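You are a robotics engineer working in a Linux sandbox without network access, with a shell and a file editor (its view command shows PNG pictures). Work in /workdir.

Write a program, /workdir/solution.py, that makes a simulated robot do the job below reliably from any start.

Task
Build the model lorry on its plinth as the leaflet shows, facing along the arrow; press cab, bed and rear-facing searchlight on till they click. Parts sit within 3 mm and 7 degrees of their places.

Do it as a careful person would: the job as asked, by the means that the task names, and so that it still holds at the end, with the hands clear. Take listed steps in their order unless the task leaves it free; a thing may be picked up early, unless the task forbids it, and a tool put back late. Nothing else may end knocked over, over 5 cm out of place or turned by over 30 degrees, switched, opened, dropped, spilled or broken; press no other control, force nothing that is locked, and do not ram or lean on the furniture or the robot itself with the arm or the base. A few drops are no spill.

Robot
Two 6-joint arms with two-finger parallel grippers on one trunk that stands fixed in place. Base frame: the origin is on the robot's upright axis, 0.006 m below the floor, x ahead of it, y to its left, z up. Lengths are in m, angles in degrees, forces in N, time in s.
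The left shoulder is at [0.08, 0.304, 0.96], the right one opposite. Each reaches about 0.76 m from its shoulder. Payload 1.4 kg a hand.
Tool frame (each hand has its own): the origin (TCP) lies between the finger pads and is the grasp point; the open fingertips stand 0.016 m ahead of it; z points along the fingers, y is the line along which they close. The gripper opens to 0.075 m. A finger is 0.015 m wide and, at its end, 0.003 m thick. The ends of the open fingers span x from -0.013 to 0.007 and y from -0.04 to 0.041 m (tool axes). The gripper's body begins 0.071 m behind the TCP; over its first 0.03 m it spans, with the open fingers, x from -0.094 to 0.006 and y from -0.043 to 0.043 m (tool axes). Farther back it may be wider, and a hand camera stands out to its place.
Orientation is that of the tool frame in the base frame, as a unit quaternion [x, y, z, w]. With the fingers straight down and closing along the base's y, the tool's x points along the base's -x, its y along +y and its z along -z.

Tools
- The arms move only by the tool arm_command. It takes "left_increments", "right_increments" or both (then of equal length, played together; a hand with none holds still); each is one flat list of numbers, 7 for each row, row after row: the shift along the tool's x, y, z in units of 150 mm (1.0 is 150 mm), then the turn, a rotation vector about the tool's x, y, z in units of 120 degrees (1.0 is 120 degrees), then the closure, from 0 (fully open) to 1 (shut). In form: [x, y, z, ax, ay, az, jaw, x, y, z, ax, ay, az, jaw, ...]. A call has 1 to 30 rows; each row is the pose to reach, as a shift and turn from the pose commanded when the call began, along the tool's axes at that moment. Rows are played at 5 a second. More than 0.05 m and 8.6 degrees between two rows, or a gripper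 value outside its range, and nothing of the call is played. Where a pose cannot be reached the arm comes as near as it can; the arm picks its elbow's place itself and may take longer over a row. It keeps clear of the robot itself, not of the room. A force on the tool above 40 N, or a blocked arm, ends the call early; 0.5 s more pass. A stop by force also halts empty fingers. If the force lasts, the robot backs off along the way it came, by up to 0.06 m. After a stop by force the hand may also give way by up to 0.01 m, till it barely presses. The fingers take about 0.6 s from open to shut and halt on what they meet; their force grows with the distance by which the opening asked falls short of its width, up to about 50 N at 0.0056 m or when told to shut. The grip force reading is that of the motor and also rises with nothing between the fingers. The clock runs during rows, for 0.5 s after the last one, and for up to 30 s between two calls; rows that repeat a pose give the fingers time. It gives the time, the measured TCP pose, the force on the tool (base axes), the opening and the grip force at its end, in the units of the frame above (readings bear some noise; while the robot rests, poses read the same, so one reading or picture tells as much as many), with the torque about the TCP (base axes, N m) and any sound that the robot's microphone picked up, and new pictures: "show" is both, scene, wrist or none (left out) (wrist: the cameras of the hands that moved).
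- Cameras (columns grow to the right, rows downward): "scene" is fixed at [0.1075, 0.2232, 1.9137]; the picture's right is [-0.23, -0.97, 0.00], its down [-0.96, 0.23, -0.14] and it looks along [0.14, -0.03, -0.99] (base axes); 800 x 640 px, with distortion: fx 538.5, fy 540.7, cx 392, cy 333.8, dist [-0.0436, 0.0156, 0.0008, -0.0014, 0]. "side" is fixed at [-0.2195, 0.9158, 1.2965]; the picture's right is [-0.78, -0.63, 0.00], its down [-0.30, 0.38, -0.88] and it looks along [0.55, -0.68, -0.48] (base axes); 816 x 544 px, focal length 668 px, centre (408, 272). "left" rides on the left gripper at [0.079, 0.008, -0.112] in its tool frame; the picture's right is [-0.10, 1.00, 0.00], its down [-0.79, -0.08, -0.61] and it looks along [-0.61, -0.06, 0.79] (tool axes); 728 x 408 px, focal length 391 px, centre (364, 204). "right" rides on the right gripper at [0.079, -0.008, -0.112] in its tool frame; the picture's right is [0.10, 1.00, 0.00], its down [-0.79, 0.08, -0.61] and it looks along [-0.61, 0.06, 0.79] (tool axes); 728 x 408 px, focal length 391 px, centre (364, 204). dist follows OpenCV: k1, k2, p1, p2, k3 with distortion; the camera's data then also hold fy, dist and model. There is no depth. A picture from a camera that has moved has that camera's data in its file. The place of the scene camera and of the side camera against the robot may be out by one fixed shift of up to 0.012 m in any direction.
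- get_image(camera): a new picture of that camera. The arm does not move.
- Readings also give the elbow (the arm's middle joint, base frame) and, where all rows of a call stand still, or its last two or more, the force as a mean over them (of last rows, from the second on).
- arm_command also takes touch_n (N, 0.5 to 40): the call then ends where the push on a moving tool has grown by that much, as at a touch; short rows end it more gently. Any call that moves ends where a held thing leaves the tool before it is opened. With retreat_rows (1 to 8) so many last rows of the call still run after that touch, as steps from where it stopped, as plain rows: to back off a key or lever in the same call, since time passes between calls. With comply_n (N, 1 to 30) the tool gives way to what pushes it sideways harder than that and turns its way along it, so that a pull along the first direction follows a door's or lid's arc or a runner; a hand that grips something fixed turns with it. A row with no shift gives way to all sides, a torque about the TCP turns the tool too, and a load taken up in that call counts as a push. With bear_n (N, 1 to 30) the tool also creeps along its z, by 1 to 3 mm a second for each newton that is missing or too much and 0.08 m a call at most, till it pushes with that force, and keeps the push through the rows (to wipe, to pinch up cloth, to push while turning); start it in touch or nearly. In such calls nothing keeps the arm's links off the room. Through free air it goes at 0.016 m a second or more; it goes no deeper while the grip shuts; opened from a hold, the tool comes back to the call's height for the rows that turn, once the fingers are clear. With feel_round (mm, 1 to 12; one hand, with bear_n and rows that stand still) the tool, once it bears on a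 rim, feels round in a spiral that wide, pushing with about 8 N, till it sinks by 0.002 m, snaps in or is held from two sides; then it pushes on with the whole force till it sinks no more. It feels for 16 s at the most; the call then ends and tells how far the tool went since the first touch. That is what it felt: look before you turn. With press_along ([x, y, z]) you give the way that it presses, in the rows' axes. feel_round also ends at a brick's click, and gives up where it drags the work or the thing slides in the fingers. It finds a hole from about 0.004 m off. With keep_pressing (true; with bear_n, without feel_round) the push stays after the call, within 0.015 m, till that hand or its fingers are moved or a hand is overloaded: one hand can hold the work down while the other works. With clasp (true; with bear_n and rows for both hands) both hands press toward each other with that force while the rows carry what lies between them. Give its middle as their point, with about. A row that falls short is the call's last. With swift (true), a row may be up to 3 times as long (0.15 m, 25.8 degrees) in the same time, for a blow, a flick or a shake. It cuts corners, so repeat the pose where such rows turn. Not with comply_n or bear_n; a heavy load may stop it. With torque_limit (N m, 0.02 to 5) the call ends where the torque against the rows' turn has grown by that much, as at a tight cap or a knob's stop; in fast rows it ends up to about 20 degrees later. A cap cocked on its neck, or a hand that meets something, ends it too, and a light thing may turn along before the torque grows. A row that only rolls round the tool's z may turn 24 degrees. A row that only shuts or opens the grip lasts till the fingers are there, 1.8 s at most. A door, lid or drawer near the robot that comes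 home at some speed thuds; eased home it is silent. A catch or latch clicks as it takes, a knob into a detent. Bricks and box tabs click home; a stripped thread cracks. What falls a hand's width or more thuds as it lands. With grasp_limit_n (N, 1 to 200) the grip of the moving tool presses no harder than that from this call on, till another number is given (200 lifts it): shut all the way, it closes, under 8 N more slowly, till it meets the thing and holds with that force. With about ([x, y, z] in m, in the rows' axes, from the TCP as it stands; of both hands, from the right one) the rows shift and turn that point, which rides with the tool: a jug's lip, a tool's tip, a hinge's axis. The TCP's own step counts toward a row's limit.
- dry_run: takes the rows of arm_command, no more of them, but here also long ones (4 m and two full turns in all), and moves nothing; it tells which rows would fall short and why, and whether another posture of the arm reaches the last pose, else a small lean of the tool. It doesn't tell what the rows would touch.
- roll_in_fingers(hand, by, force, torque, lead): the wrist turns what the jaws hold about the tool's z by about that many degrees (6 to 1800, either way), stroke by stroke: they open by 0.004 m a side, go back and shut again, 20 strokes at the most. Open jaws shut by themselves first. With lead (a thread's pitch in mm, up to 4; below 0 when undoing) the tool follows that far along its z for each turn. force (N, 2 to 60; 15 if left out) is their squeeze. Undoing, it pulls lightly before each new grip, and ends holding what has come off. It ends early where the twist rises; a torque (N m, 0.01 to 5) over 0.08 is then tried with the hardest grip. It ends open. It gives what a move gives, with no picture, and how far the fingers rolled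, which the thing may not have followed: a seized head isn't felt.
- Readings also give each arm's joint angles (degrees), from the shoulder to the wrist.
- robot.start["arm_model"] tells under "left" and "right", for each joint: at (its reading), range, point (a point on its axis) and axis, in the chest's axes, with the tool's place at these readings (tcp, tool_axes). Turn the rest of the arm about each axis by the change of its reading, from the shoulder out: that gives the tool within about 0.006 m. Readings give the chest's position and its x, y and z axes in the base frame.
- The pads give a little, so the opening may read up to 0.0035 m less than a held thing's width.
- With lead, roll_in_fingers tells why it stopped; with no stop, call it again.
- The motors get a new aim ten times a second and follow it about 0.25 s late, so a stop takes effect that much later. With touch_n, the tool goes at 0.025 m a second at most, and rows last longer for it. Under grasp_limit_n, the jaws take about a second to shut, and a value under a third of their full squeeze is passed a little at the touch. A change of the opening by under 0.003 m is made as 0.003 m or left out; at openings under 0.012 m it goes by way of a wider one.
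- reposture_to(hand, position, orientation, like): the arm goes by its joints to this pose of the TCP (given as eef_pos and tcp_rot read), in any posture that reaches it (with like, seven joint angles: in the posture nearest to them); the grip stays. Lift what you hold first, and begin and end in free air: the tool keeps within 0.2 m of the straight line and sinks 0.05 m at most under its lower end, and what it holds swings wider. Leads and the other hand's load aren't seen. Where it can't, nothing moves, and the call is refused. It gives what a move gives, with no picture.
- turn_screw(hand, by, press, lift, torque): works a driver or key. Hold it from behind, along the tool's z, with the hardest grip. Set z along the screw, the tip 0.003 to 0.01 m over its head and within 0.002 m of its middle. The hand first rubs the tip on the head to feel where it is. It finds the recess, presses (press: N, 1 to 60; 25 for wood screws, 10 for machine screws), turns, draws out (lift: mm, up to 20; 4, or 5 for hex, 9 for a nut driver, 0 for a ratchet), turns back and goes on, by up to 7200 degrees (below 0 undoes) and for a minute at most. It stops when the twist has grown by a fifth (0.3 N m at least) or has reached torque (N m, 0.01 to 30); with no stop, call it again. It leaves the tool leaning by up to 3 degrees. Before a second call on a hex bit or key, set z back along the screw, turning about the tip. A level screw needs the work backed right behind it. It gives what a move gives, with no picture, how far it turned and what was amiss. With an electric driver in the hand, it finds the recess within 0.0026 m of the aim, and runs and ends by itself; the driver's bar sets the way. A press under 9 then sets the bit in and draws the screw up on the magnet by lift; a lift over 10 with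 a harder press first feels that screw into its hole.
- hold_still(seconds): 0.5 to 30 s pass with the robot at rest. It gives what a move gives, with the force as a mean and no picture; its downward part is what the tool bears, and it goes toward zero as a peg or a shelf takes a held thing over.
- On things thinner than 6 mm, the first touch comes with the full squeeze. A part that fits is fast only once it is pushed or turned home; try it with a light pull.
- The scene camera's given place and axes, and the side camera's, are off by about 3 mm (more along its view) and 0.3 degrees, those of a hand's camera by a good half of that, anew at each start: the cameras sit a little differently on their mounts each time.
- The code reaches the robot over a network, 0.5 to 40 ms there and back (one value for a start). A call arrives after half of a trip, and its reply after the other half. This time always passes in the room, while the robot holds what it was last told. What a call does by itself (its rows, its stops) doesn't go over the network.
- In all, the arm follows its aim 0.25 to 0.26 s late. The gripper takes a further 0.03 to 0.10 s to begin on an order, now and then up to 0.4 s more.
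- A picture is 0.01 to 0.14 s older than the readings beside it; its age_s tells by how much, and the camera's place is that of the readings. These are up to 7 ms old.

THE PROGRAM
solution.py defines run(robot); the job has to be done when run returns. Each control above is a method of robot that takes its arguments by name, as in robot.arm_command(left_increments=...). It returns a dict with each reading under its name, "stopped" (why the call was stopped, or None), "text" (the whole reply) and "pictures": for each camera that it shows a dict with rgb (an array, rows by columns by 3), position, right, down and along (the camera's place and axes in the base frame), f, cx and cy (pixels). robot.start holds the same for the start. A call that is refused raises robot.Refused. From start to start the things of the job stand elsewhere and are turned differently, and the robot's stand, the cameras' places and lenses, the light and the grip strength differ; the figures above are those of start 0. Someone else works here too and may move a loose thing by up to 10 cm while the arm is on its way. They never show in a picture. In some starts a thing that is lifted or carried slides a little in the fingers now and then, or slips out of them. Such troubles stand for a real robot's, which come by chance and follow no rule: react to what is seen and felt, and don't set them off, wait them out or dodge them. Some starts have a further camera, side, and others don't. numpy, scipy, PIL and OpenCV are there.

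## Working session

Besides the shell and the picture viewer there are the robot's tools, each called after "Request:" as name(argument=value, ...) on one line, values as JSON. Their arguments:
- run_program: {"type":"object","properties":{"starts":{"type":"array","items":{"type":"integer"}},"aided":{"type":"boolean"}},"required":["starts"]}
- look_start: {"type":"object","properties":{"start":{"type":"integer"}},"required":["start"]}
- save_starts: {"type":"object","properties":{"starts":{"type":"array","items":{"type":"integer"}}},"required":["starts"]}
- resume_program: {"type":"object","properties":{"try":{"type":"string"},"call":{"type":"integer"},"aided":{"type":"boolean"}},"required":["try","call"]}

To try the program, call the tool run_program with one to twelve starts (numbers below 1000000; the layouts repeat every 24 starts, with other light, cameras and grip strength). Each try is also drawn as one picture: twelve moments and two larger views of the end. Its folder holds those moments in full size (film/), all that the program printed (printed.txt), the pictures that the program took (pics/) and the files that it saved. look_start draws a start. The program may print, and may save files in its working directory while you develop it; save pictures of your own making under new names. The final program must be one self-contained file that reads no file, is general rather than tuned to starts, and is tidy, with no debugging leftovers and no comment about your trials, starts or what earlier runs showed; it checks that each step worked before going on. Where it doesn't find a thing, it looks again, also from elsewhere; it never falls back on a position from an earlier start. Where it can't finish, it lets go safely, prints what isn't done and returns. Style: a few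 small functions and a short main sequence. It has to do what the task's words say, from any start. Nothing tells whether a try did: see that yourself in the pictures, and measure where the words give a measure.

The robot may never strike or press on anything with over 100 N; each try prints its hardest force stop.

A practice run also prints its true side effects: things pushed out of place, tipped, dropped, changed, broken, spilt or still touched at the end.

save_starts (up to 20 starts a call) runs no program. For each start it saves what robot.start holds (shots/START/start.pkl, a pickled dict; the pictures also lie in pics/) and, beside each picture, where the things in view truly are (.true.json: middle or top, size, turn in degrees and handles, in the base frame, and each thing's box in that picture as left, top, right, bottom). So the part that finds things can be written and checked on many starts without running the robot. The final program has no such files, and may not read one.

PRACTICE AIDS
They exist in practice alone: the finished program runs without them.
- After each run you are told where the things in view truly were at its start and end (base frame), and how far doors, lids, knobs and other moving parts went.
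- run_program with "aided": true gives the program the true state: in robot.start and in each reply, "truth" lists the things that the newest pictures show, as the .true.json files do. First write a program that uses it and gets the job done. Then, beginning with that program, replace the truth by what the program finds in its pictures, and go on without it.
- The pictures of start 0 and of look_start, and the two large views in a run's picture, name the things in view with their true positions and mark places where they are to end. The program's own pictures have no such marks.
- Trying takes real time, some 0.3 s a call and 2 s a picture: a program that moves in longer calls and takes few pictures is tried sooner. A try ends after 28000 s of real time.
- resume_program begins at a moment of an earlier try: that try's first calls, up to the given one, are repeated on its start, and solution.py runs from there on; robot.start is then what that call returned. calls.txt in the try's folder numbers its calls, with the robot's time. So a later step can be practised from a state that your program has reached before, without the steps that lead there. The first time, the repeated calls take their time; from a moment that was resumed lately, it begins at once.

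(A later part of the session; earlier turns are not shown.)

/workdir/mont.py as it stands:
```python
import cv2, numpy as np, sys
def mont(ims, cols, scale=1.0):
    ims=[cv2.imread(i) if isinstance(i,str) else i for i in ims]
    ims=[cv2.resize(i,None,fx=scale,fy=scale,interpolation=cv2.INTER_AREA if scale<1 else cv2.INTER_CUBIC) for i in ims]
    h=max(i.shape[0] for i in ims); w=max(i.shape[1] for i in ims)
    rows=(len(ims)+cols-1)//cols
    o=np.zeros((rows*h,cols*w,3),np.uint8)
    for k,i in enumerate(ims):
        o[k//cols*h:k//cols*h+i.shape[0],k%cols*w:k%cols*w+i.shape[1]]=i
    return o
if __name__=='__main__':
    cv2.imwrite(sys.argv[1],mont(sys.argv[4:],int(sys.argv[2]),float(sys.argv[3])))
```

```bash
cd /workdir; cat > ortho.py <<'E'
import pickle,cv2,numpy as np
from mont import mont
def project(p,P):
    d=np.asarray(P,float)-p['position']
    z=d@p['along']; x=d@p['right']/z; y=d@p['down']/z
    if 'dist' in p:
        k1,k2,p1,p2,k3=p['dist']; r2=x*x+y*y; g=1+r2*(k1+r2*(k2+r2*k3))
        x,y=x*g+2*p1*x*y+p2*(r2+2*x*x),y*g+p1*(r2+2*y*y)+2*p2*x*y
    return np.stack([p['f']*x+p['cx'],p.get('fy',p['f'])*y+p['cy']],-1)
def ortho(p,z,x0=0.0,x1=0.9,y0=-0.75,y1=0.8,res=0.002):
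    X,Y=np.meshgrid(np.arange(x1,x0,-res),np.arange(y1,y0,-res),indexing='ij')
    uv=project(p,np.stack([X,Y,X*0+z],-1)).astype(np.float32)
    return cv2.remap(p['rgb'],uv[...,0],uv[...,1],cv2.INTER_CUBIC)
if __name__=='__main__':
    ims=[]
    for s in range(24):
        d=pickle.load(open(f'shots/{s}/start.pkl','rb'))
        o=ortho(d['pictures']['scene'],0.75)[...,::-1].copy()
        cv2.putText(o,str(s),(10,40),0,1.3,(0,0,255),3)
        ims.append(o)
    cv2.imwrite('v/a.png',mont(ims,4,0.6))
E
python3 ortho.py
```

```text
(no output)
```

View /workdir/v/a.png

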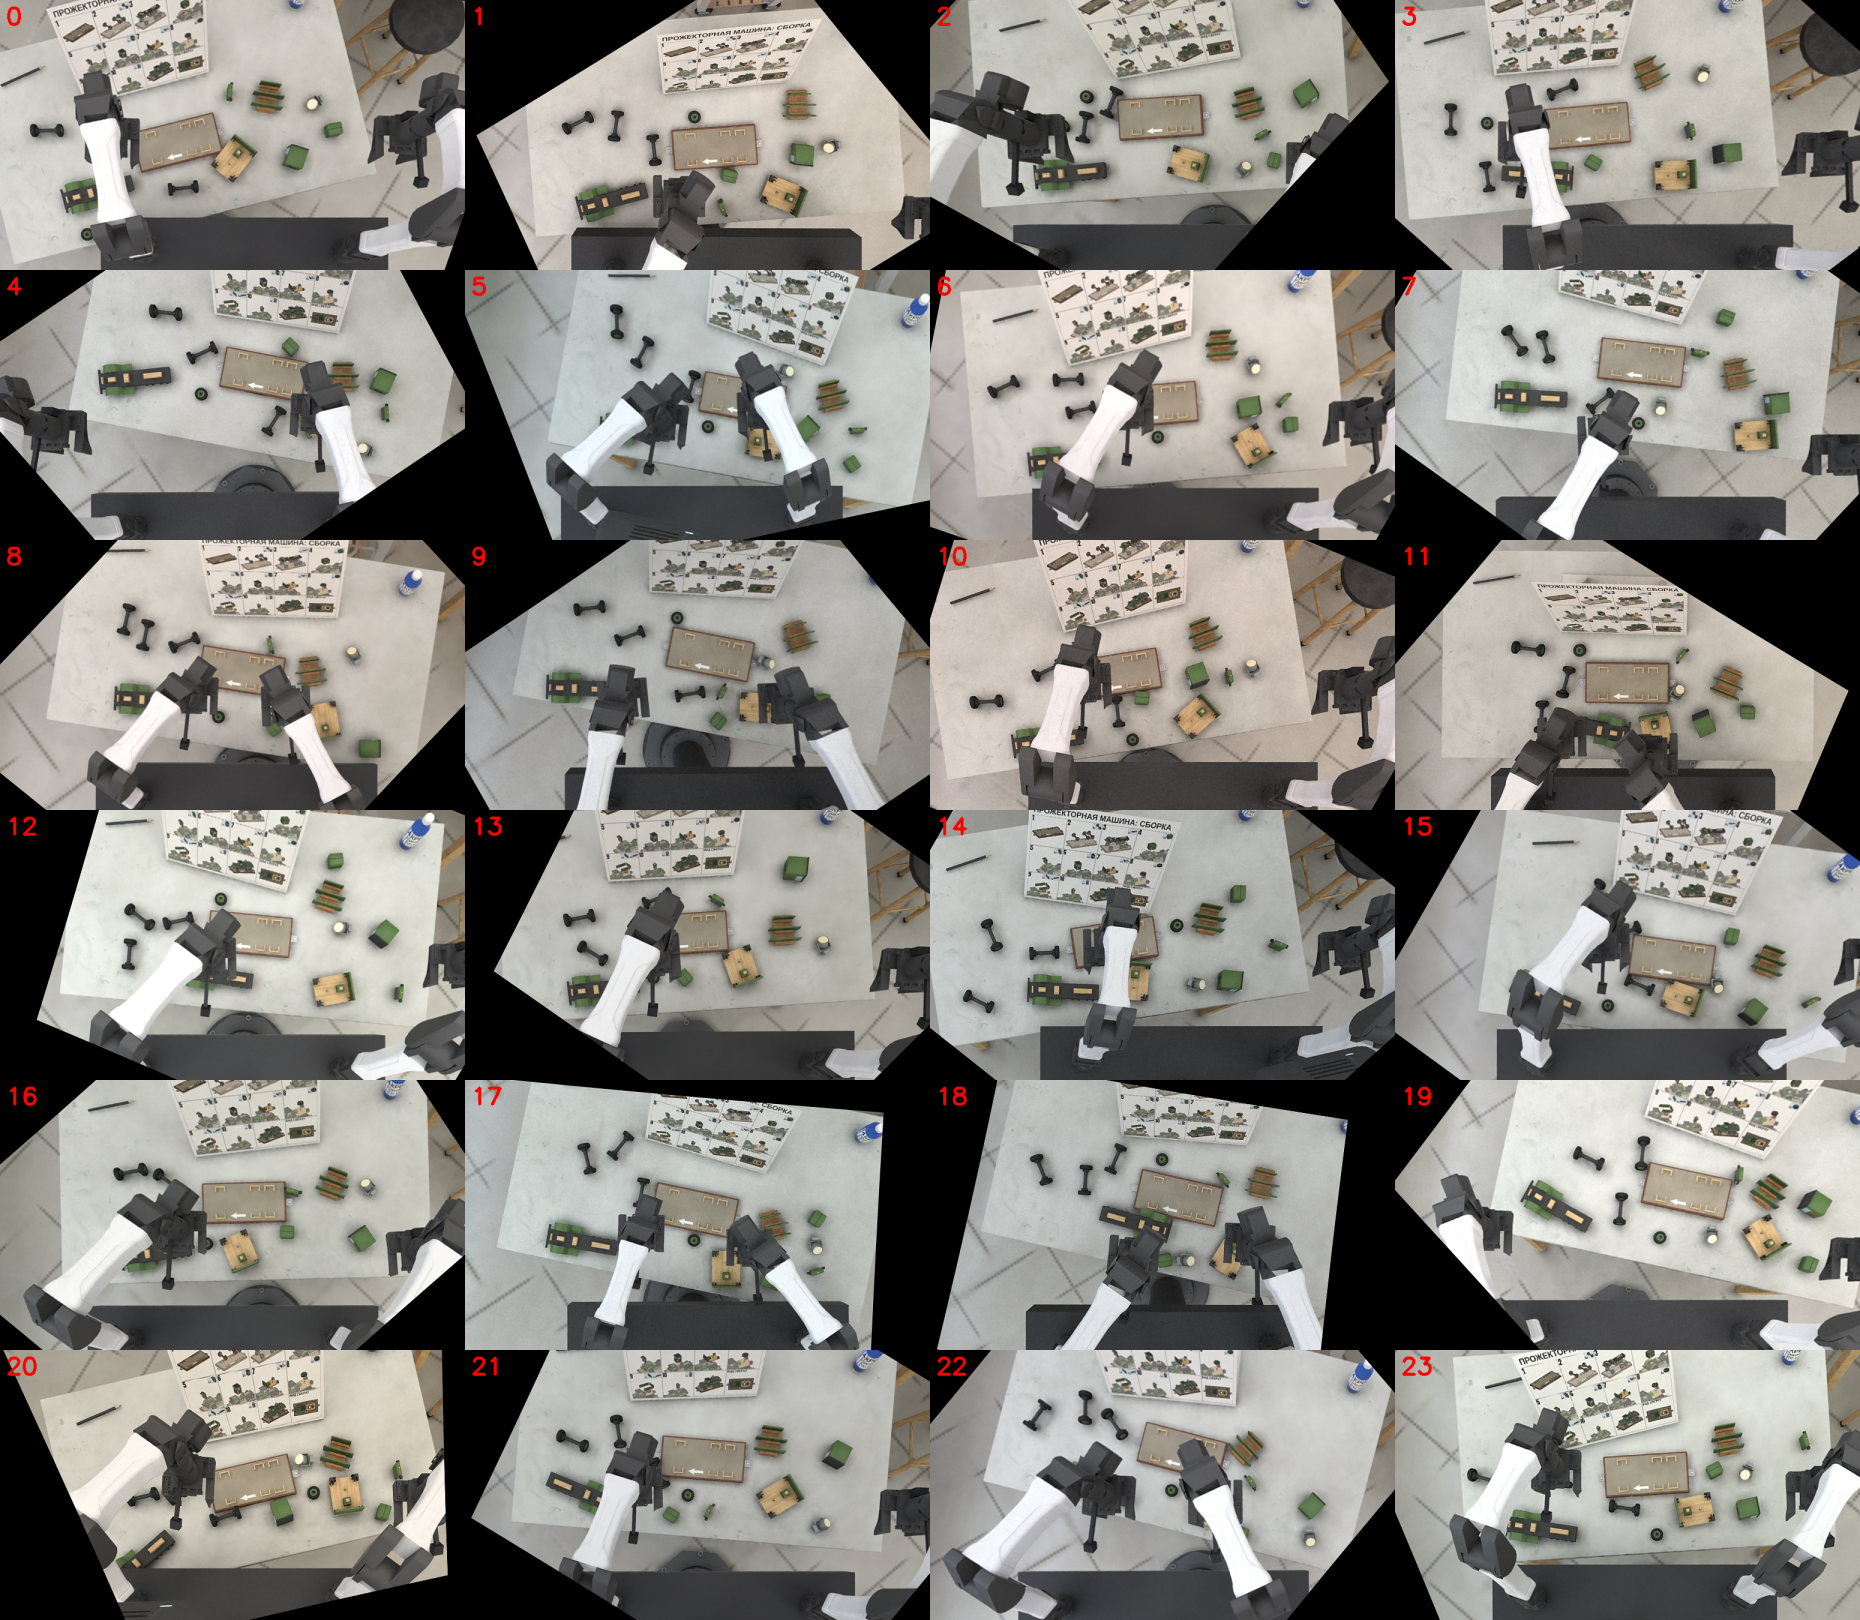

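```bash
cd /workdir; cat > base0.py <<'E'
import numpy as np, cv2, pickle, os, time
from scipy.spatial.transform import Rotation as Rot
def T_(R=None,p=None):
    T=np.eye(4)
    if R is not None: T[:3,:3]=R
    if p is not None: T[:3,3]=p
    return T
def rv(v): return cv2.Rodrigues(np.asarray(v,float))[0]
def logR(R): return Rot.from_matrix(R).as_rotvec()
def Rx(a): return rv([np.radians(a),0,0])
def Ry(a): return rv([0,np.radians(a),0])
def Rz(a): return rv([0,0,np.radians(a)])
def inv(T): return T_(T[:3,:3].T,-T[:3,:3].T@T[:3,3])
DOWN=np.diag([-1.,1,-1])
class Kin:
    def __init__(s,start,side):
        m=start['arm_model'][side]; k=[0,1,3,4,5,6]
        C=T_(np.array(start['chest axes']).T,start['chest position'])
        s.at=np.radians(m['at'])[k]; s.lim=np.radians(m['range'])[k]
        s.pt=np.array(m['point'])[k]@C[:3,:3].T+C[:3,3]; s.ax=np.array(m['axis'])[k]@C[:3,:3].T
        s.ax/=np.linalg.norm(s.ax,axis=1)[:,None]
        s.T0=C@T_(Rot.from_matrix(np.array(m['tool_axes']).T).as_matrix(),m['tcp'])
    def fk(s,q,jac=False):
        T=np.eye(4); A=[];P=[]
        for i in range(6):
            A.append(T[:3,:3]@s.ax[i]);P.append(T[:3,:3]@s.pt[i]+T[:3,3])
            R=rv(s.ax[i]*(q[i]-s.at[i])); T=T@T_(R,s.pt[i]-R@s.pt[i])
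        T=T@s.T0
        if not jac: return T
        A=np.array(A);P=np.array(P)
        return T,np.vstack([np.cross(A,T[:3,3]-P).T,A.T]),P
    def ik(s,G,q,margin=2):
        q=np.array(q,float); m=np.radians(margin); W=np.array([1,1,1,.2,.2,.2])
        for it in range(60):
            T,J,_=s.fk(q,True)
            e=np.r_[G[:3,3]-T[:3,3],logR(G[:3,:3]@T[:3,:3].T)]*W
            if np.linalg.norm(e)<1e-4: break
            J=J*W[:,None]
            d=np.linalg.solve(J.T@J+1e-4*np.eye(6),J.T@e); d*=min(1,.4/np.abs(d).max())
            q=np.clip(q+d,s.lim[:,0]+m,s.lim[:,1]-m)
        return q,np.linalg.norm(e)
class Rig:
    def __init__(s,robot):
        s.r=robot; s.last=robot.start; s.log=[]
        s.kin={h:Kin(robot.start,h) for h in('left','right')}
        s.cmd={h:s.pose(h) for h in s.kin}
    def pose(s,h): return T_(Rot.from_quat(s.last[h+'_tcp_rot']).as_matrix(),s.last[h+'_eef_pos'])
    def q(s,h): return np.radians(s.last[h+'_joint angles'])[[0,1,3,4,5,6]]
    def note(s,r,tag=''):
        s.last={**s.last,**r}; s.log.append(dict(r,tag=tag,cmd={h:c.copy() for h,c in s.cmd.items()})); return r
    def move(s,h,G,jaw=0,step=.03,ang=7,hold=0,tag='',**kw):
        A=s.cmd[h]; w=logR(A[:3,:3].T@G[:3,:3]); d=G[:3,3]-A[:3,3]
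        n=int(max(1,np.ceil(np.linalg.norm(d)/step),np.ceil(np.degrees(np.linalg.norm(w))/ang)))
        P=[T_(A[:3,:3]@rv(w*k/n),A[:3,3]+d*k/n) for k in range(1,n+1)]+[G]*hold
        while P:
            c,P=P[:30],P[30:]; rows=[]
            for T in c:
                D=inv(s.cmd[h])@T; rows+=list(D[:3,3]/.15)+list(np.degrees(logR(D[:3,:3]))/120)+[jaw]
            r=s.r.arm_command(**{h+'_increments':[float(x) for x in rows]},**kw); s.cmd[h]=c[-1]
            s.note(r,tag)
            if r['stopped']: print('STOP',tag,r['text']); break
        return r
    def pic(s,cam,tag=''):
        r=s.r.get_image(camera=cam); s.note({**{k:v for k,v in s.last.items() if k!='pictures'},**r},tag); return r['pictures'][cam]
    def save(s): pickle.dump(s.log,open('log.pkl','wb'))
CAM={'left':np.array([.079,.008,-.112]),'right':np.array([.079,-.008,-.112])}
def view(h,P,az,el,dist,off=-12):
    """tool pose so that camera sees P from azimuth az (direction of looking), el deg below horizontal"""
    pitch=90-el-(37.6+off)
    R=Rz(az)@Ry(-pitch)@DOWN
    d=Rz(az)@np.array([np.cos(np.radians(el)),0,-np.sin(np.radians(el))])
    return T_(R,np.array(P)-d*dist-R@CAM[h])
E
cat > ex1.py <<'E'
def run(robot):
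    print(os.getcwd())
    g=Rig(robot)
    print(robot.start.get('truth'))
    h='left'
    c=np.array([.665,.318,.879]); ax=Rz(15)@np.array([0,1,0]); up=Rz(15)@np.array([.55,0,.83])
    for k,(a,b) in enumerate([(.1,.06),(0,.06),(-.1,.06),(-.1,-.02),(0,-.02),(.1,-.02),(.1,-.09),(0,-.09),(-.1,-.09)]):
        G=view(h,c+ax*a*1.3+up*b,15,32,.24)
        q,e=g.kin[h].ik(G,g.q(h)); print(k,np.degrees(q).round(),e,G[:3,3])
        if e>.002: continue
        r=g.move(h,G,hold=2); 
        if k==0: print(r['text'])
        D=inv(G)@g.pose(h); print(' err',((g.pose(h)-G)[:3,3]*1000).round(1),np.degrees(logR(D[:3,:3])).round(1),np.degrees(g.q(h)-q).round(1),r['left_wrist_force'],r['time'])
        g.pic(h,'leaf')
        if k==0: print(g.last['text'])
    g.save()
E
cat base0.py ex1.py > solution.py; python3 - <<'E'
from base0 import *
s=pickle.load(open('shots/0/start.pkl','rb'));k=Kin(s,'left')
c=np.array([.665,.318,.879]); ax=Rz(15)@np.array([0,1,0]); up=Rz(15)@np.array([.55,0,.83])
for a,b in [(.1,.06),(0,.06),(-.1,.06),(-.1,-.02),(0,-.02),(.1,-.02),(.1,-.09),(0,-.09),(-.1,-.09)]:
    G=view('left',c+ax*a*1.3+up*b,15,32,.24);q,e=k.ik(G,k.at);print(np.degrees(q).round(),e,G[:3,3])
E
```

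```text
[-13.  50.  30.  68.  91.   2.] 2.9231632061065557e-05 [0.59110007 0.42450227 1.00374621]
[ 2. 64.  4. 80. 99. 14.] 0.014288525657230574 [0.62474655 0.29893191 1.00374621]
[ 14.  64.   9.  74. 105.  25.] 0.051458832040129 [0.65839302 0.17336155 1.00374621]
[ 17.  64.  18.  69. 106.  28.] 9.546201856250127e-05 [0.61589229 0.16197351 0.93734621]
[  3.  38.  67.  44. 100.  15.] 1.7614551212992657e-05 [0.58224581 0.28754387 0.93734621]
[-13.  32.  77.  39.  91.   2.] 6.713391954509955e-06 [0.54859933 0.41311423 0.93734621]
[-13.  26.  99.  23.  91.   2.] 7.038563432888308e-05 [0.51141119 0.4031497  0.87924621]
[  5.  32.  90.  27. 100.  17.] 2.113713376597751e-06 [0.54505767 0.27757934 0.87924621]
[ 19.  46.  65.  41. 107.  30.] 2.509158124527119e-05 [0.57870414 0.15200898 0.87924621]
```

Request:
run_program(starts=[0], aided=true)

```text
start 0: the program ran to its end; ended at 16 s after 14 calls; force stops 0; side effects: none; picture: runs/003_start0/film.png
truly, at the start (base frame, m): wheel axle middle [0.264, 0.182, 0.767], turned 6.0 degrees; wheel axle middle [0.452, 0.456, 0.767], turned 127.0 degrees; wheel axle middle [0.452, 0.626, 0.767], turned 0.0 degrees; lorry chassis middle [0.252, 0.461, 0.764], turned -75.0 degrees; model radiator middle [0.577, 0.029, 0.766], turned 88.0 degrees; lorry bonnet middle [0.455, -0.31, 0.764], turned 100.0 degrees; spare wheel middle [0.113, 0.498, 0.753], turned -135.0 degrees; side board middle [0.532, -0.09, 0.768], turned -100.0 degrees; side board middle [0.568, -0.097, 0.768], turned -100.0 degrees; tail board middle [0.603, -0.103, 0.768], turned -100.0 degrees; lorry cab middle [0.363, -0.183, 0.77], turned 162.0 degrees; lorry bed middle [0.358, 0.019, 0.772], turned 142.0 degrees; searchlight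 middle [0.545, -0.25, 0.764], turned -56.0 degrees; slotted block middle [0.568, -0.097, 0.755], turned -100.0 degrees; leaflet middle [0.689, 0.324, 0.879], turned -75.0 degrees
truly, at the end (base frame, m): wheel axle middle [0.264, 0.182, 0.767], turned 6.0 degrees; wheel axle middle [0.452, 0.456, 0.767], turned 127.0 degrees; wheel axle middle [0.452, 0.626, 0.767], turned 0.0 degrees; lorry chassis middle [0.252, 0.461, 0.764], turned -75.0 degrees; model radiator middle [0.577, 0.029, 0.766], turned 88.0 degrees; lorry bonnet middle [0.455, -0.31, 0.764], turned 100.0 degrees; spare wheel middle [0.113, 0.498, 0.753], turned -135.0 degrees; side board middle [0.532, -0.09, 0.768], turned -100.0 degrees; side board middle [0.568, -0.097, 0.768], turned -100.0 degrees; tail board middle [0.603, -0.103, 0.768], turned -100.0 degrees; lorry cab middle [0.363, -0.183, 0.77], turned 162.0 degrees; lorry bed middle [0.358, 0.019, 0.772], turned 142.0 degrees; searchlight middle [0.545, -0.25, 0.764], turned -56.0 degrees; leaflet middle [0.689, 0.324, 0.879], turned -75.0 degrees; slotted block middle [0.568, -0.097, 0.755], turned -100.0 degrees
ilt': 0, 'foot_top_z': [0.746, 0.763]}, {'name': 'leaflet', 'centre': [0.689, 0.324, 0.879], 'size': [0.42, 0.193, 0.265], 'yaw': -75.0, 'tilt': 0, 'foot_top_z': [0.746, 1.012]}]
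0 [-13.  50.  30.  68.  91.   2.] 2.920533096633491e-05 [0.59110007 0.42450227 1.00374621]
time: 3.2
left_eef_pos: [0.5926, 0.4218, 1.0119]
left_tcp_rot: [-0.119, 0.95, 0.032, 0.286]
left_wrist_force: [-5.9, -0.9, -1.4]
left_mean force: [-7.04, -1.54, -3.38]
left_torque: [0.0, -0.07, -0.09]
left_finger_gap: 0.0749
left_grip_force: 0.1
left_joint angles: [-12.9, 49.9, 0.0, 28.9, 67.8, 90.3, 1.3]
left_elbow: [0.276, 0.3491, 1.1302]
right_eef_pos: [0.311, -0.3648, 0.96]
right_tcp_rot: [0.005, 1.0, 0.0, -0.01]
right_wrist_force: [0.0, 0.3, -0.4]
right_mean force: [0.04, -0.18, -0.11]
right_torque: [-0.01, -0.01, -0.03]
right_finger_gap: 0.0749
right_grip_force: 0.0
right_joint angles: [-12.3, 7.7, 0.0, 101.1, 72.3, 90.3, -11.7]
right_elbow: [0.114, -0.3121, 1.2221]
left joints allow a turn about the tool's z of: [120.0, -120.0]
chest position: [-0.0001, 0.0, 0.9599]
chest axes: [[1.0, 0.0, 0.0], [0.0, 1.0, 0.0], [0.0, 0.0, 1.0]]
 err [ 1.5 -2.7  8.2] [ 0.8 -1.1  0.5] [ 0.1 -0.4 -0.8  0.2 -0.8 -0.4] [-5.9, -0.9, -1.4] 3.2
taken
1 [ 2. 64.  4. 80. 99. 14.] 0.01428852565723037 [0.62474655 0.29893191 1.00374621]
2 [ 14.  66.   4.  77. 105.  25.] 0.052289356385996445 [0.65839302 0.17336155 1.00374621]
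3 [ 17.  64.  18.  69. 106.  28.] 8.440204466939581e-05 [0.61589229 0.16197351 0.93734621]
 err [ 0.8 -4.3  9.5] [ 1.4 -0.7  0.3] [ 0.1 -0.5 -0.9  0.1 -0.8 -0.5] [-4.5, 2.3, 0.6] 6.2
4 [  3.  38.  67.  44. 100.  15.] 3.406427785716768e-05 [0.58224581 0.28754387 0.93734621]
 err [ -0.8   2.9 -12.2] [-1.2  1.6 -0.4] [-0.1  1.7 -0.7  0.8  0.7  0.6] [9.7, -1.3, 1.5] 8.1
5 [-13.  32.  77.  39.  91.   2.] 3.00261735053413e-05 [0.54859933 0.41311423 0.93734621]
 err [ -0.5   2.  -11.6] [-0.8  1.8 -0.6] [ 0.   1.9 -0.9  0.9  0.7  0.7] [7.3, 1.4, 1.2] 10.1
6 [-13.  26.  99.  23.  91.   2.] 5.461453866217389e-05 [0.51141119 0.4031497  0.87924621]
 err [-3.4  2.8 -8.4] [-0.8  1.7 -0.5] [-0.2  1.3 -0.6  1.   0.6  0.4] [5.8, 1.8, -0.3] 11.6
7 [  5.  32.  90.  27. 100.  17.] 1.3355358256396202e-05 [0.54505767 0.27757934 0.87924621]
 err [-1.7 -1.8  4. ] [ 0.9 -0.6  0.3] [-0.  -1.2  1.1 -0.7 -0.8 -0.4] [-6.3, 0.7, -0.6] 13.6
8 [ 19.  46.  65.  41. 107.  30.] 5.840795654863983e-05 [0.57870414 0.15200898 0.87924621]
 err [-1.  -2.2  6.9] [ 1.2 -0.4  0.2] [ 0.1 -1.4  0.9 -0.5 -0.8 -0.4] [-8.8, 3.4, -1.5] 15.5
```

```bash
cd /workdir; ls -R runs/003_start0 | head -60; head -c 300 runs/003_start0/printed.txt; cat runs/003_start0/calls.txt | cut -c1-150 | head -5; python3 - <<'E'
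import pickle,cv2
from mont import mont
L=pickle.load(open('runs/003_start0/log.pkl','rb'))
ims=[l['pictures']['left']['rgb'][::-1,::-1,::-1] for l in L if l['tag']=='leaf']
cv2.imwrite('v/a.png',mont(ims,2,1.25))
print(L[1].keys())
E
```

```text
runs/003_start0:
calls.txt
film
film.png
log.pkl
pics
printed.txt
solution.py

runs/003_start0/film:
00_0s.png
01_0s.png
02_6s.png
03_6s.png
04_6s.png
05_6s.png
06_12s.png
07_12s.png
08_12s.png
09_12s.png
10_16s.png
11_16s.png

runs/003_start0/pics:
000_left.json
000_left.png
000_right.json
000_right.png
000_scene.json
000_scene.png
000_side.json
000_side.png
002_left.json
002_left.png
005_left.json
005_left.png
007_left.json
007_left.png
009_left.json
009_left.png
012_left.json
012_left.png
014_left.json
014_left.png
016_left.json
016_left.png
/workdir/runs/003_start0
[{'name': 'wheel axle', 'centre': [0.264, 0.182, 0.767], 'size': [0.042, 0.098, 0.042], 'yaw': 6.0, 'tilt': 0, 'foot_top_z': [0.746, 0.788]}, {'name': 'wheel axle', 'centre': [0.452, 0.456, 0.767], 'size': [0.042, 0.098, 0.042], 'yaw': 127.0, 'tilt': 0, 'foot_top_z': [0.746,1 3.2 s arm_command
2 3.2 s get_image
3 6.2 s arm_command
4 6.2 s get_image
5 8.1 s arm_command
dict_keys(['stopped', 'text', 'time', 'left_eef_pos', 'left_tcp_rot', 'left_wrist_force', 'left_torque', 'left_finger_gap', 'left_grip_force', 'left_joint angles', 'left_elbow', 'right_eef_pos', 'right_tcp_rot', 'right_wrist_force', 'right_torque', 'right_finger_gap', 'right_grip_force', 'right_joint angles', 'right_elbow', 'chest position', 'chest axes', 'truth', 'arm_model', 'left_mean force', 'right_mean force', "left joints allow a turn about the tool's z of", 'taken', 'pictures', 'tag', 'cmd'])
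```

View /workdir/v/a.png

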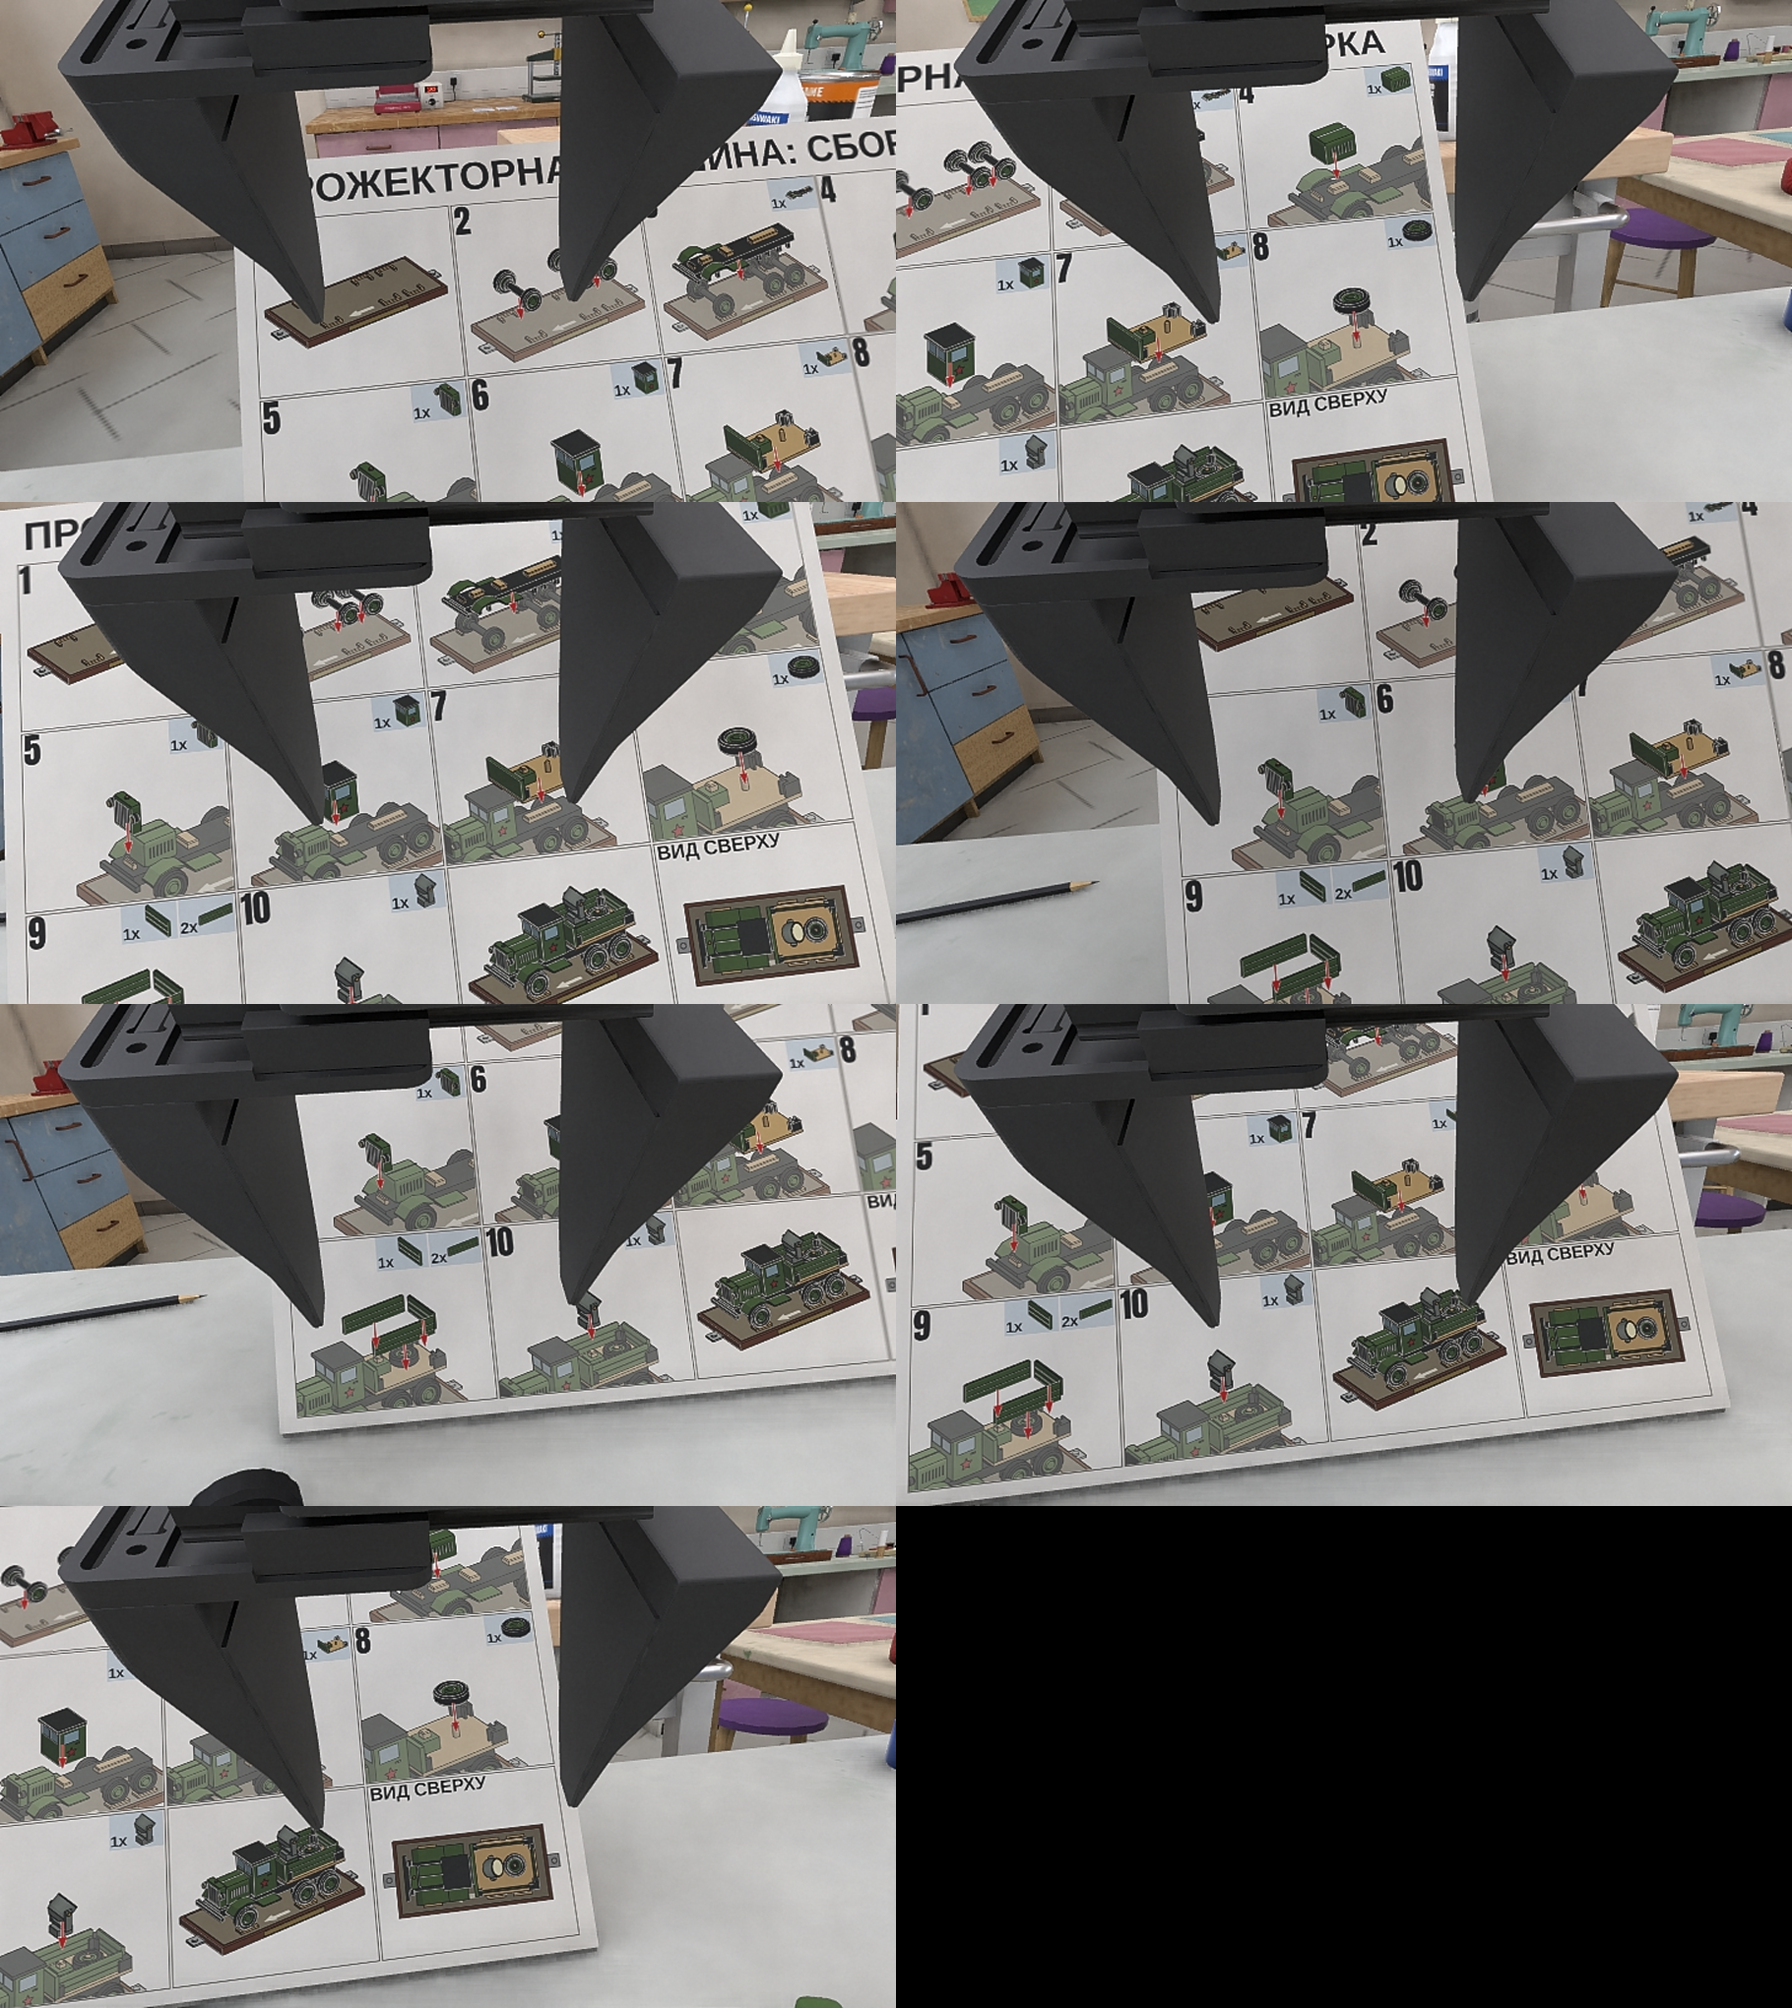

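```bash
cd /workdir; cat > ex2.py <<'E'
def run(robot):
    g=Rig(robot)
    tr=robot.start['truth']
    def get(n,i=0): return np.array([t for t in tr if t['name']==n][i]['centre'])
    def tour(h,P,tag,views):
        for az,el,dist in views:
            G=view(h,P,az,el,dist,off=-13)
            q,e=g.kin[h].ik(G,g.q(h))
            tip=G[:3,3]+G[:3,2]*.016
            if e>.002 or tip[2]<.825 or (G[0,3]>.55 and G[1,3]>0.05): print('skip',tag,az,el,round(e,3),tip[2]); continue
            up=g.cmd[h].copy()
            if np.linalg.norm(up[:3,3]-G[:3,3])>.06:
                w=logR(up[:3,:3].T@G[:3,:3])
                qm=(q+g.q(h))/2; M=g.kin[h].fk(qm); M[2,3]=max(M[2,3],.86); g.move(h,M)
            g.move(h,G,hold=2)
            g.pic(h,tag)
    V=[(-80,55,.21),(-40,65,.21),(0,50,.21),(0,85,.21),(40,65,.21),(80,55,.21)]
    tour('left',get('wheel axle',1),'axle',V)
    tour('left',get('lorry chassis')+[0,.05,0],'chassis',[(a,e,d+.02) for a,e,d in V[::-1]]+[(-75,85,.24),(15,85,.24),(105,85,.24),(130,60,.24)])
    tour('left',[.43,.235,.755],'plinth',[(a,e,d+.06) for a,e,d in V[::-1]])
    g.move('left',T_(DOWN,[.25,.5,.95]))
    for n,t in [('lorry cab','cab'),('lorry bonnet','bonnet'),('searchlight','light'),('slotted block','block'),('model radiator','rad'),('lorry bed','bed')]:
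        V=V[::-1]
        tour('right',get(n),t,V if t!='bed' else V+[(120,60,.21),(140,85,.21)])
    g.save()
E
cat base0.py ex2.py > solution.py; python3 - <<'E'
import pickle,cv2
from mont import mont
L=pickle.load(open('runs/003_start0/log.pkl','rb'))
ims=[l['pictures']['left']['rgb'][::-1,::-1,::-1] for l in L if l['tag']=='leaf']
cv2.imwrite('v/a.png',mont([ims[6][240:380,135:470],ims[4][220:350,235:570]],1,4))
E
```

```text
(no output)
```

View /workdir/v/a.png

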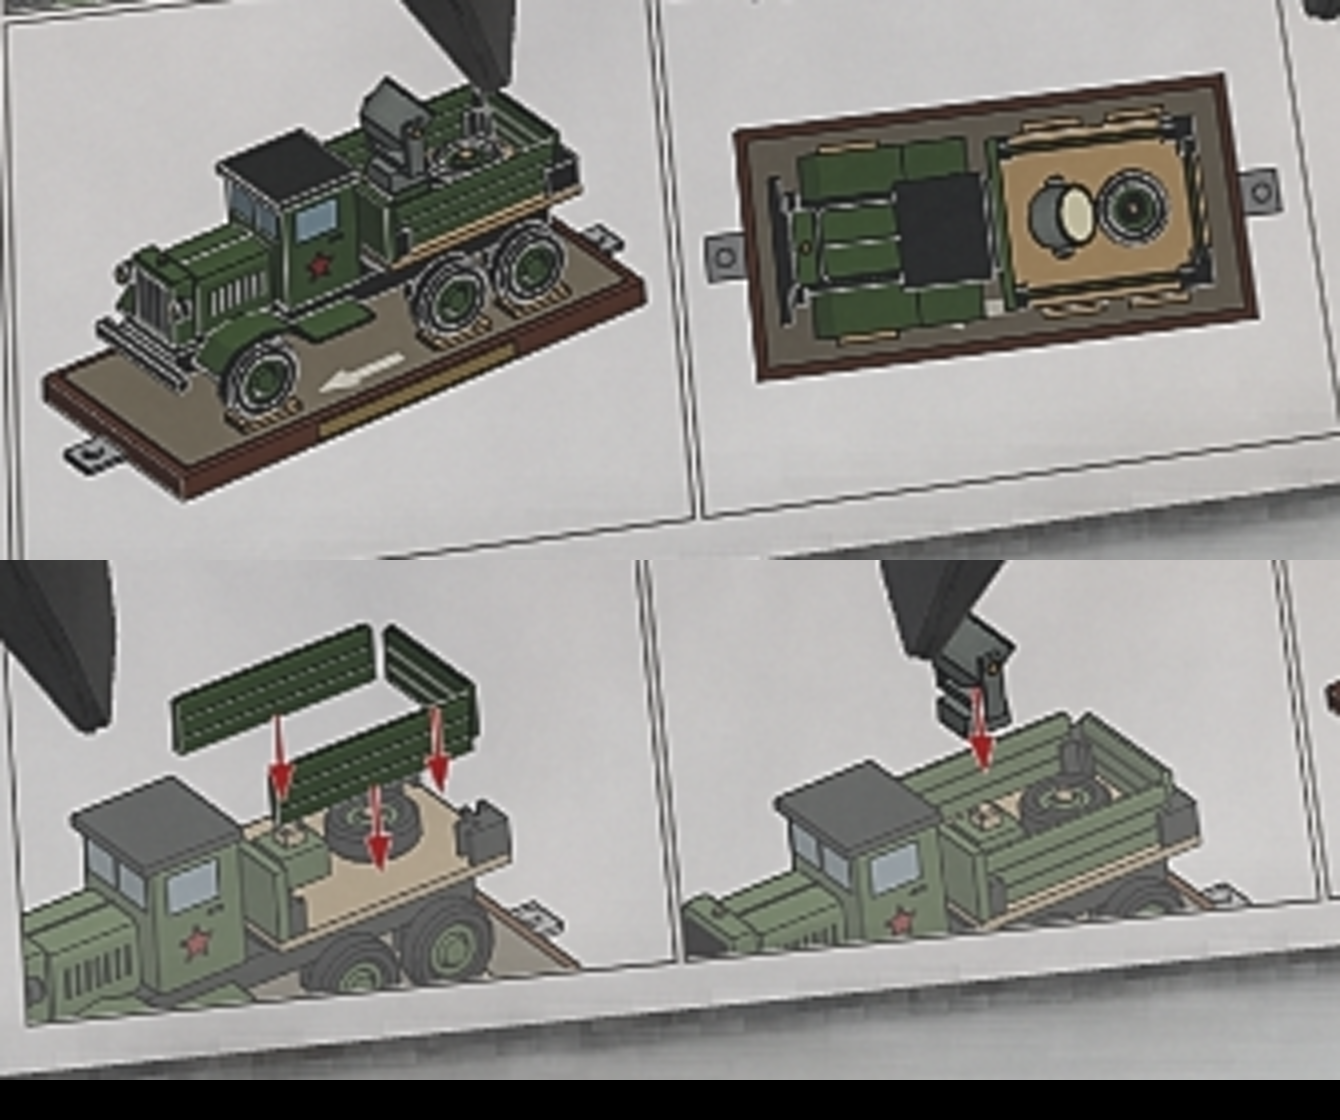

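Request:
run_program(starts=[0], aided=true)

```text
start 0: the program ran to its end; ended at 95 s after 78 calls; force stops 0; side effects: none; picture: runs/004_start0/film.png
truly, at the start (base frame, m): wheel axle middle [0.264, 0.182, 0.767], turned 6.0 degrees; wheel axle middle [0.452, 0.456, 0.767], turned 127.0 degrees; wheel axle middle [0.452, 0.626, 0.767], turned 0.0 degrees; lorry chassis middle [0.252, 0.461, 0.764], turned -75.0 degrees; model radiator middle [0.577, 0.029, 0.766], turned 88.0 degrees; lorry bonnet middle [0.455, -0.31, 0.764], turned 100.0 degrees; spare wheel middle [0.113, 0.498, 0.753], turned -135.0 degrees; side board middle [0.532, -0.09, 0.768], turned -100.0 degrees; side board middle [0.568, -0.097, 0.768], turned -100.0 degrees; tail board middle [0.603, -0.103, 0.768], turned -100.0 degrees; lorry cab middle [0.363, -0.183, 0.77], turned 162.0 degrees; lorry bed middle [0.358, 0.019, 0.772], turned 142.0 degrees; searchlight middle [0.545, -0.25, 0.764], turned -56.0 degrees; slotted block middle [0.568, -0.097, 0.755], turned -100.0 degrees; leaflet middle [0.689, 0.324, 0.879], turned -75.0 degrees
truly, at the end (base frame, m): wheel axle middle [0.264, 0.182, 0.767], turned 6.0 degrees; wheel axle middle [0.452, 0.456, 0.767], turned 127.0 degrees; wheel axle middle [0.452, 0.626, 0.767], turned 0.0 degrees; lorry chassis middle [0.252, 0.461, 0.764], turned -75.0 degrees; model radiator middle [0.577, 0.029, 0.766], turned 88.0 degrees; lorry bonnet middle [0.438, -0.214, 0.764], turned 101.0 degrees; spare wheel middle [0.113, 0.498, 0.753], turned -135.0 degrees; side board middle [0.532, -0.09, 0.768], turned -100.0 degrees; side board middle [0.568, -0.097, 0.768], turned -100.0 degrees; tail board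 middle [0.603, -0.103, 0.768], turned -100.0 degrees; lorry cab middle [0.363, -0.183, 0.77], turned 162.0 degrees; lorry bed middle [0.358, 0.019, 0.772], turned 142.0 degrees; searchlight middle [0.545, -0.25, 0.764], turned -56.0 degrees; slotted block middle [0.568, -0.097, 0.755], turned -100.0 degrees
skip axle 0 85 0.056 0.8291168586322225
skip chassis -80 55 0.057 0.840768834397149
skip plinth 0 85 0.133 0.8768885405177272
skip bonnet -80 55 0.0 0.8243857935113691
skip bonnet 0 50 0.0 0.8224440545944772
skip bonnet 0 85 0.07 0.8261168586322224
skip bonnet 80 55 0.0 0.8243857935113691
skip light 80 55 0.0 0.8243857935113691
skip light 0 85 0.092 0.8261168586322224
skip light 0 50 0.0 0.8224440545944772
skip light -80 55 0.0 0.8243857935113691
skip block -80 55 0.028 0.8153857935113692
skip block -40 65 0.031 0.8178792741109449
skip block 0 50 0.0 0.8134440545944772
skip block 0 85 0.105 0.8171168586322225
skip block 40 65 0.036 0.8178792741109449
skip block 80 55 0.003 0.8153857935113692
skip rad 80 55 0.055 0.8263857935113691
skip rad 40 65 0.098 0.8288792741109449
skip rad 0 85 0.149 0.8281168586322224
skip rad 0 50 0.044 0.8244440545944772
skip rad -40 65 0.086 0.8288792741109449
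skip rad -80 55 0.074 0.8263857935113691
skip bed -80 55 0.042 0.8323857935113691
skip bed 0 85 0.049 0.8341168586322224
```

```bash
cd /workdir; cat > show.py <<'E'
import pickle,cv2,sys
from mont import mont
def pics(run,tags=None):
    L=pickle.load(open(f'runs/{run}/log.pkl','rb'))
    return [(l,list(l['pictures'].values())[0]) for l in L if l.get('pictures') and (tags is None or l['tag'] in tags)]
E
python3 - <<'E'
from show import *
P=pics('004_start0',['bed'])
cv2.imwrite('v/a.png',mont([p['rgb'][::-1,::-1,::-1][130:,190:540] for l,p in P],3,1.8))
P=pics('004_start0',['cab','bonnet','light','axle'])
cv2.imwrite('v/b.png',mont([p['rgb'][::-1,::-1,::-1][190:,250:480] for l,p in P],5,1.6))
E
```

```text
(no output)
```

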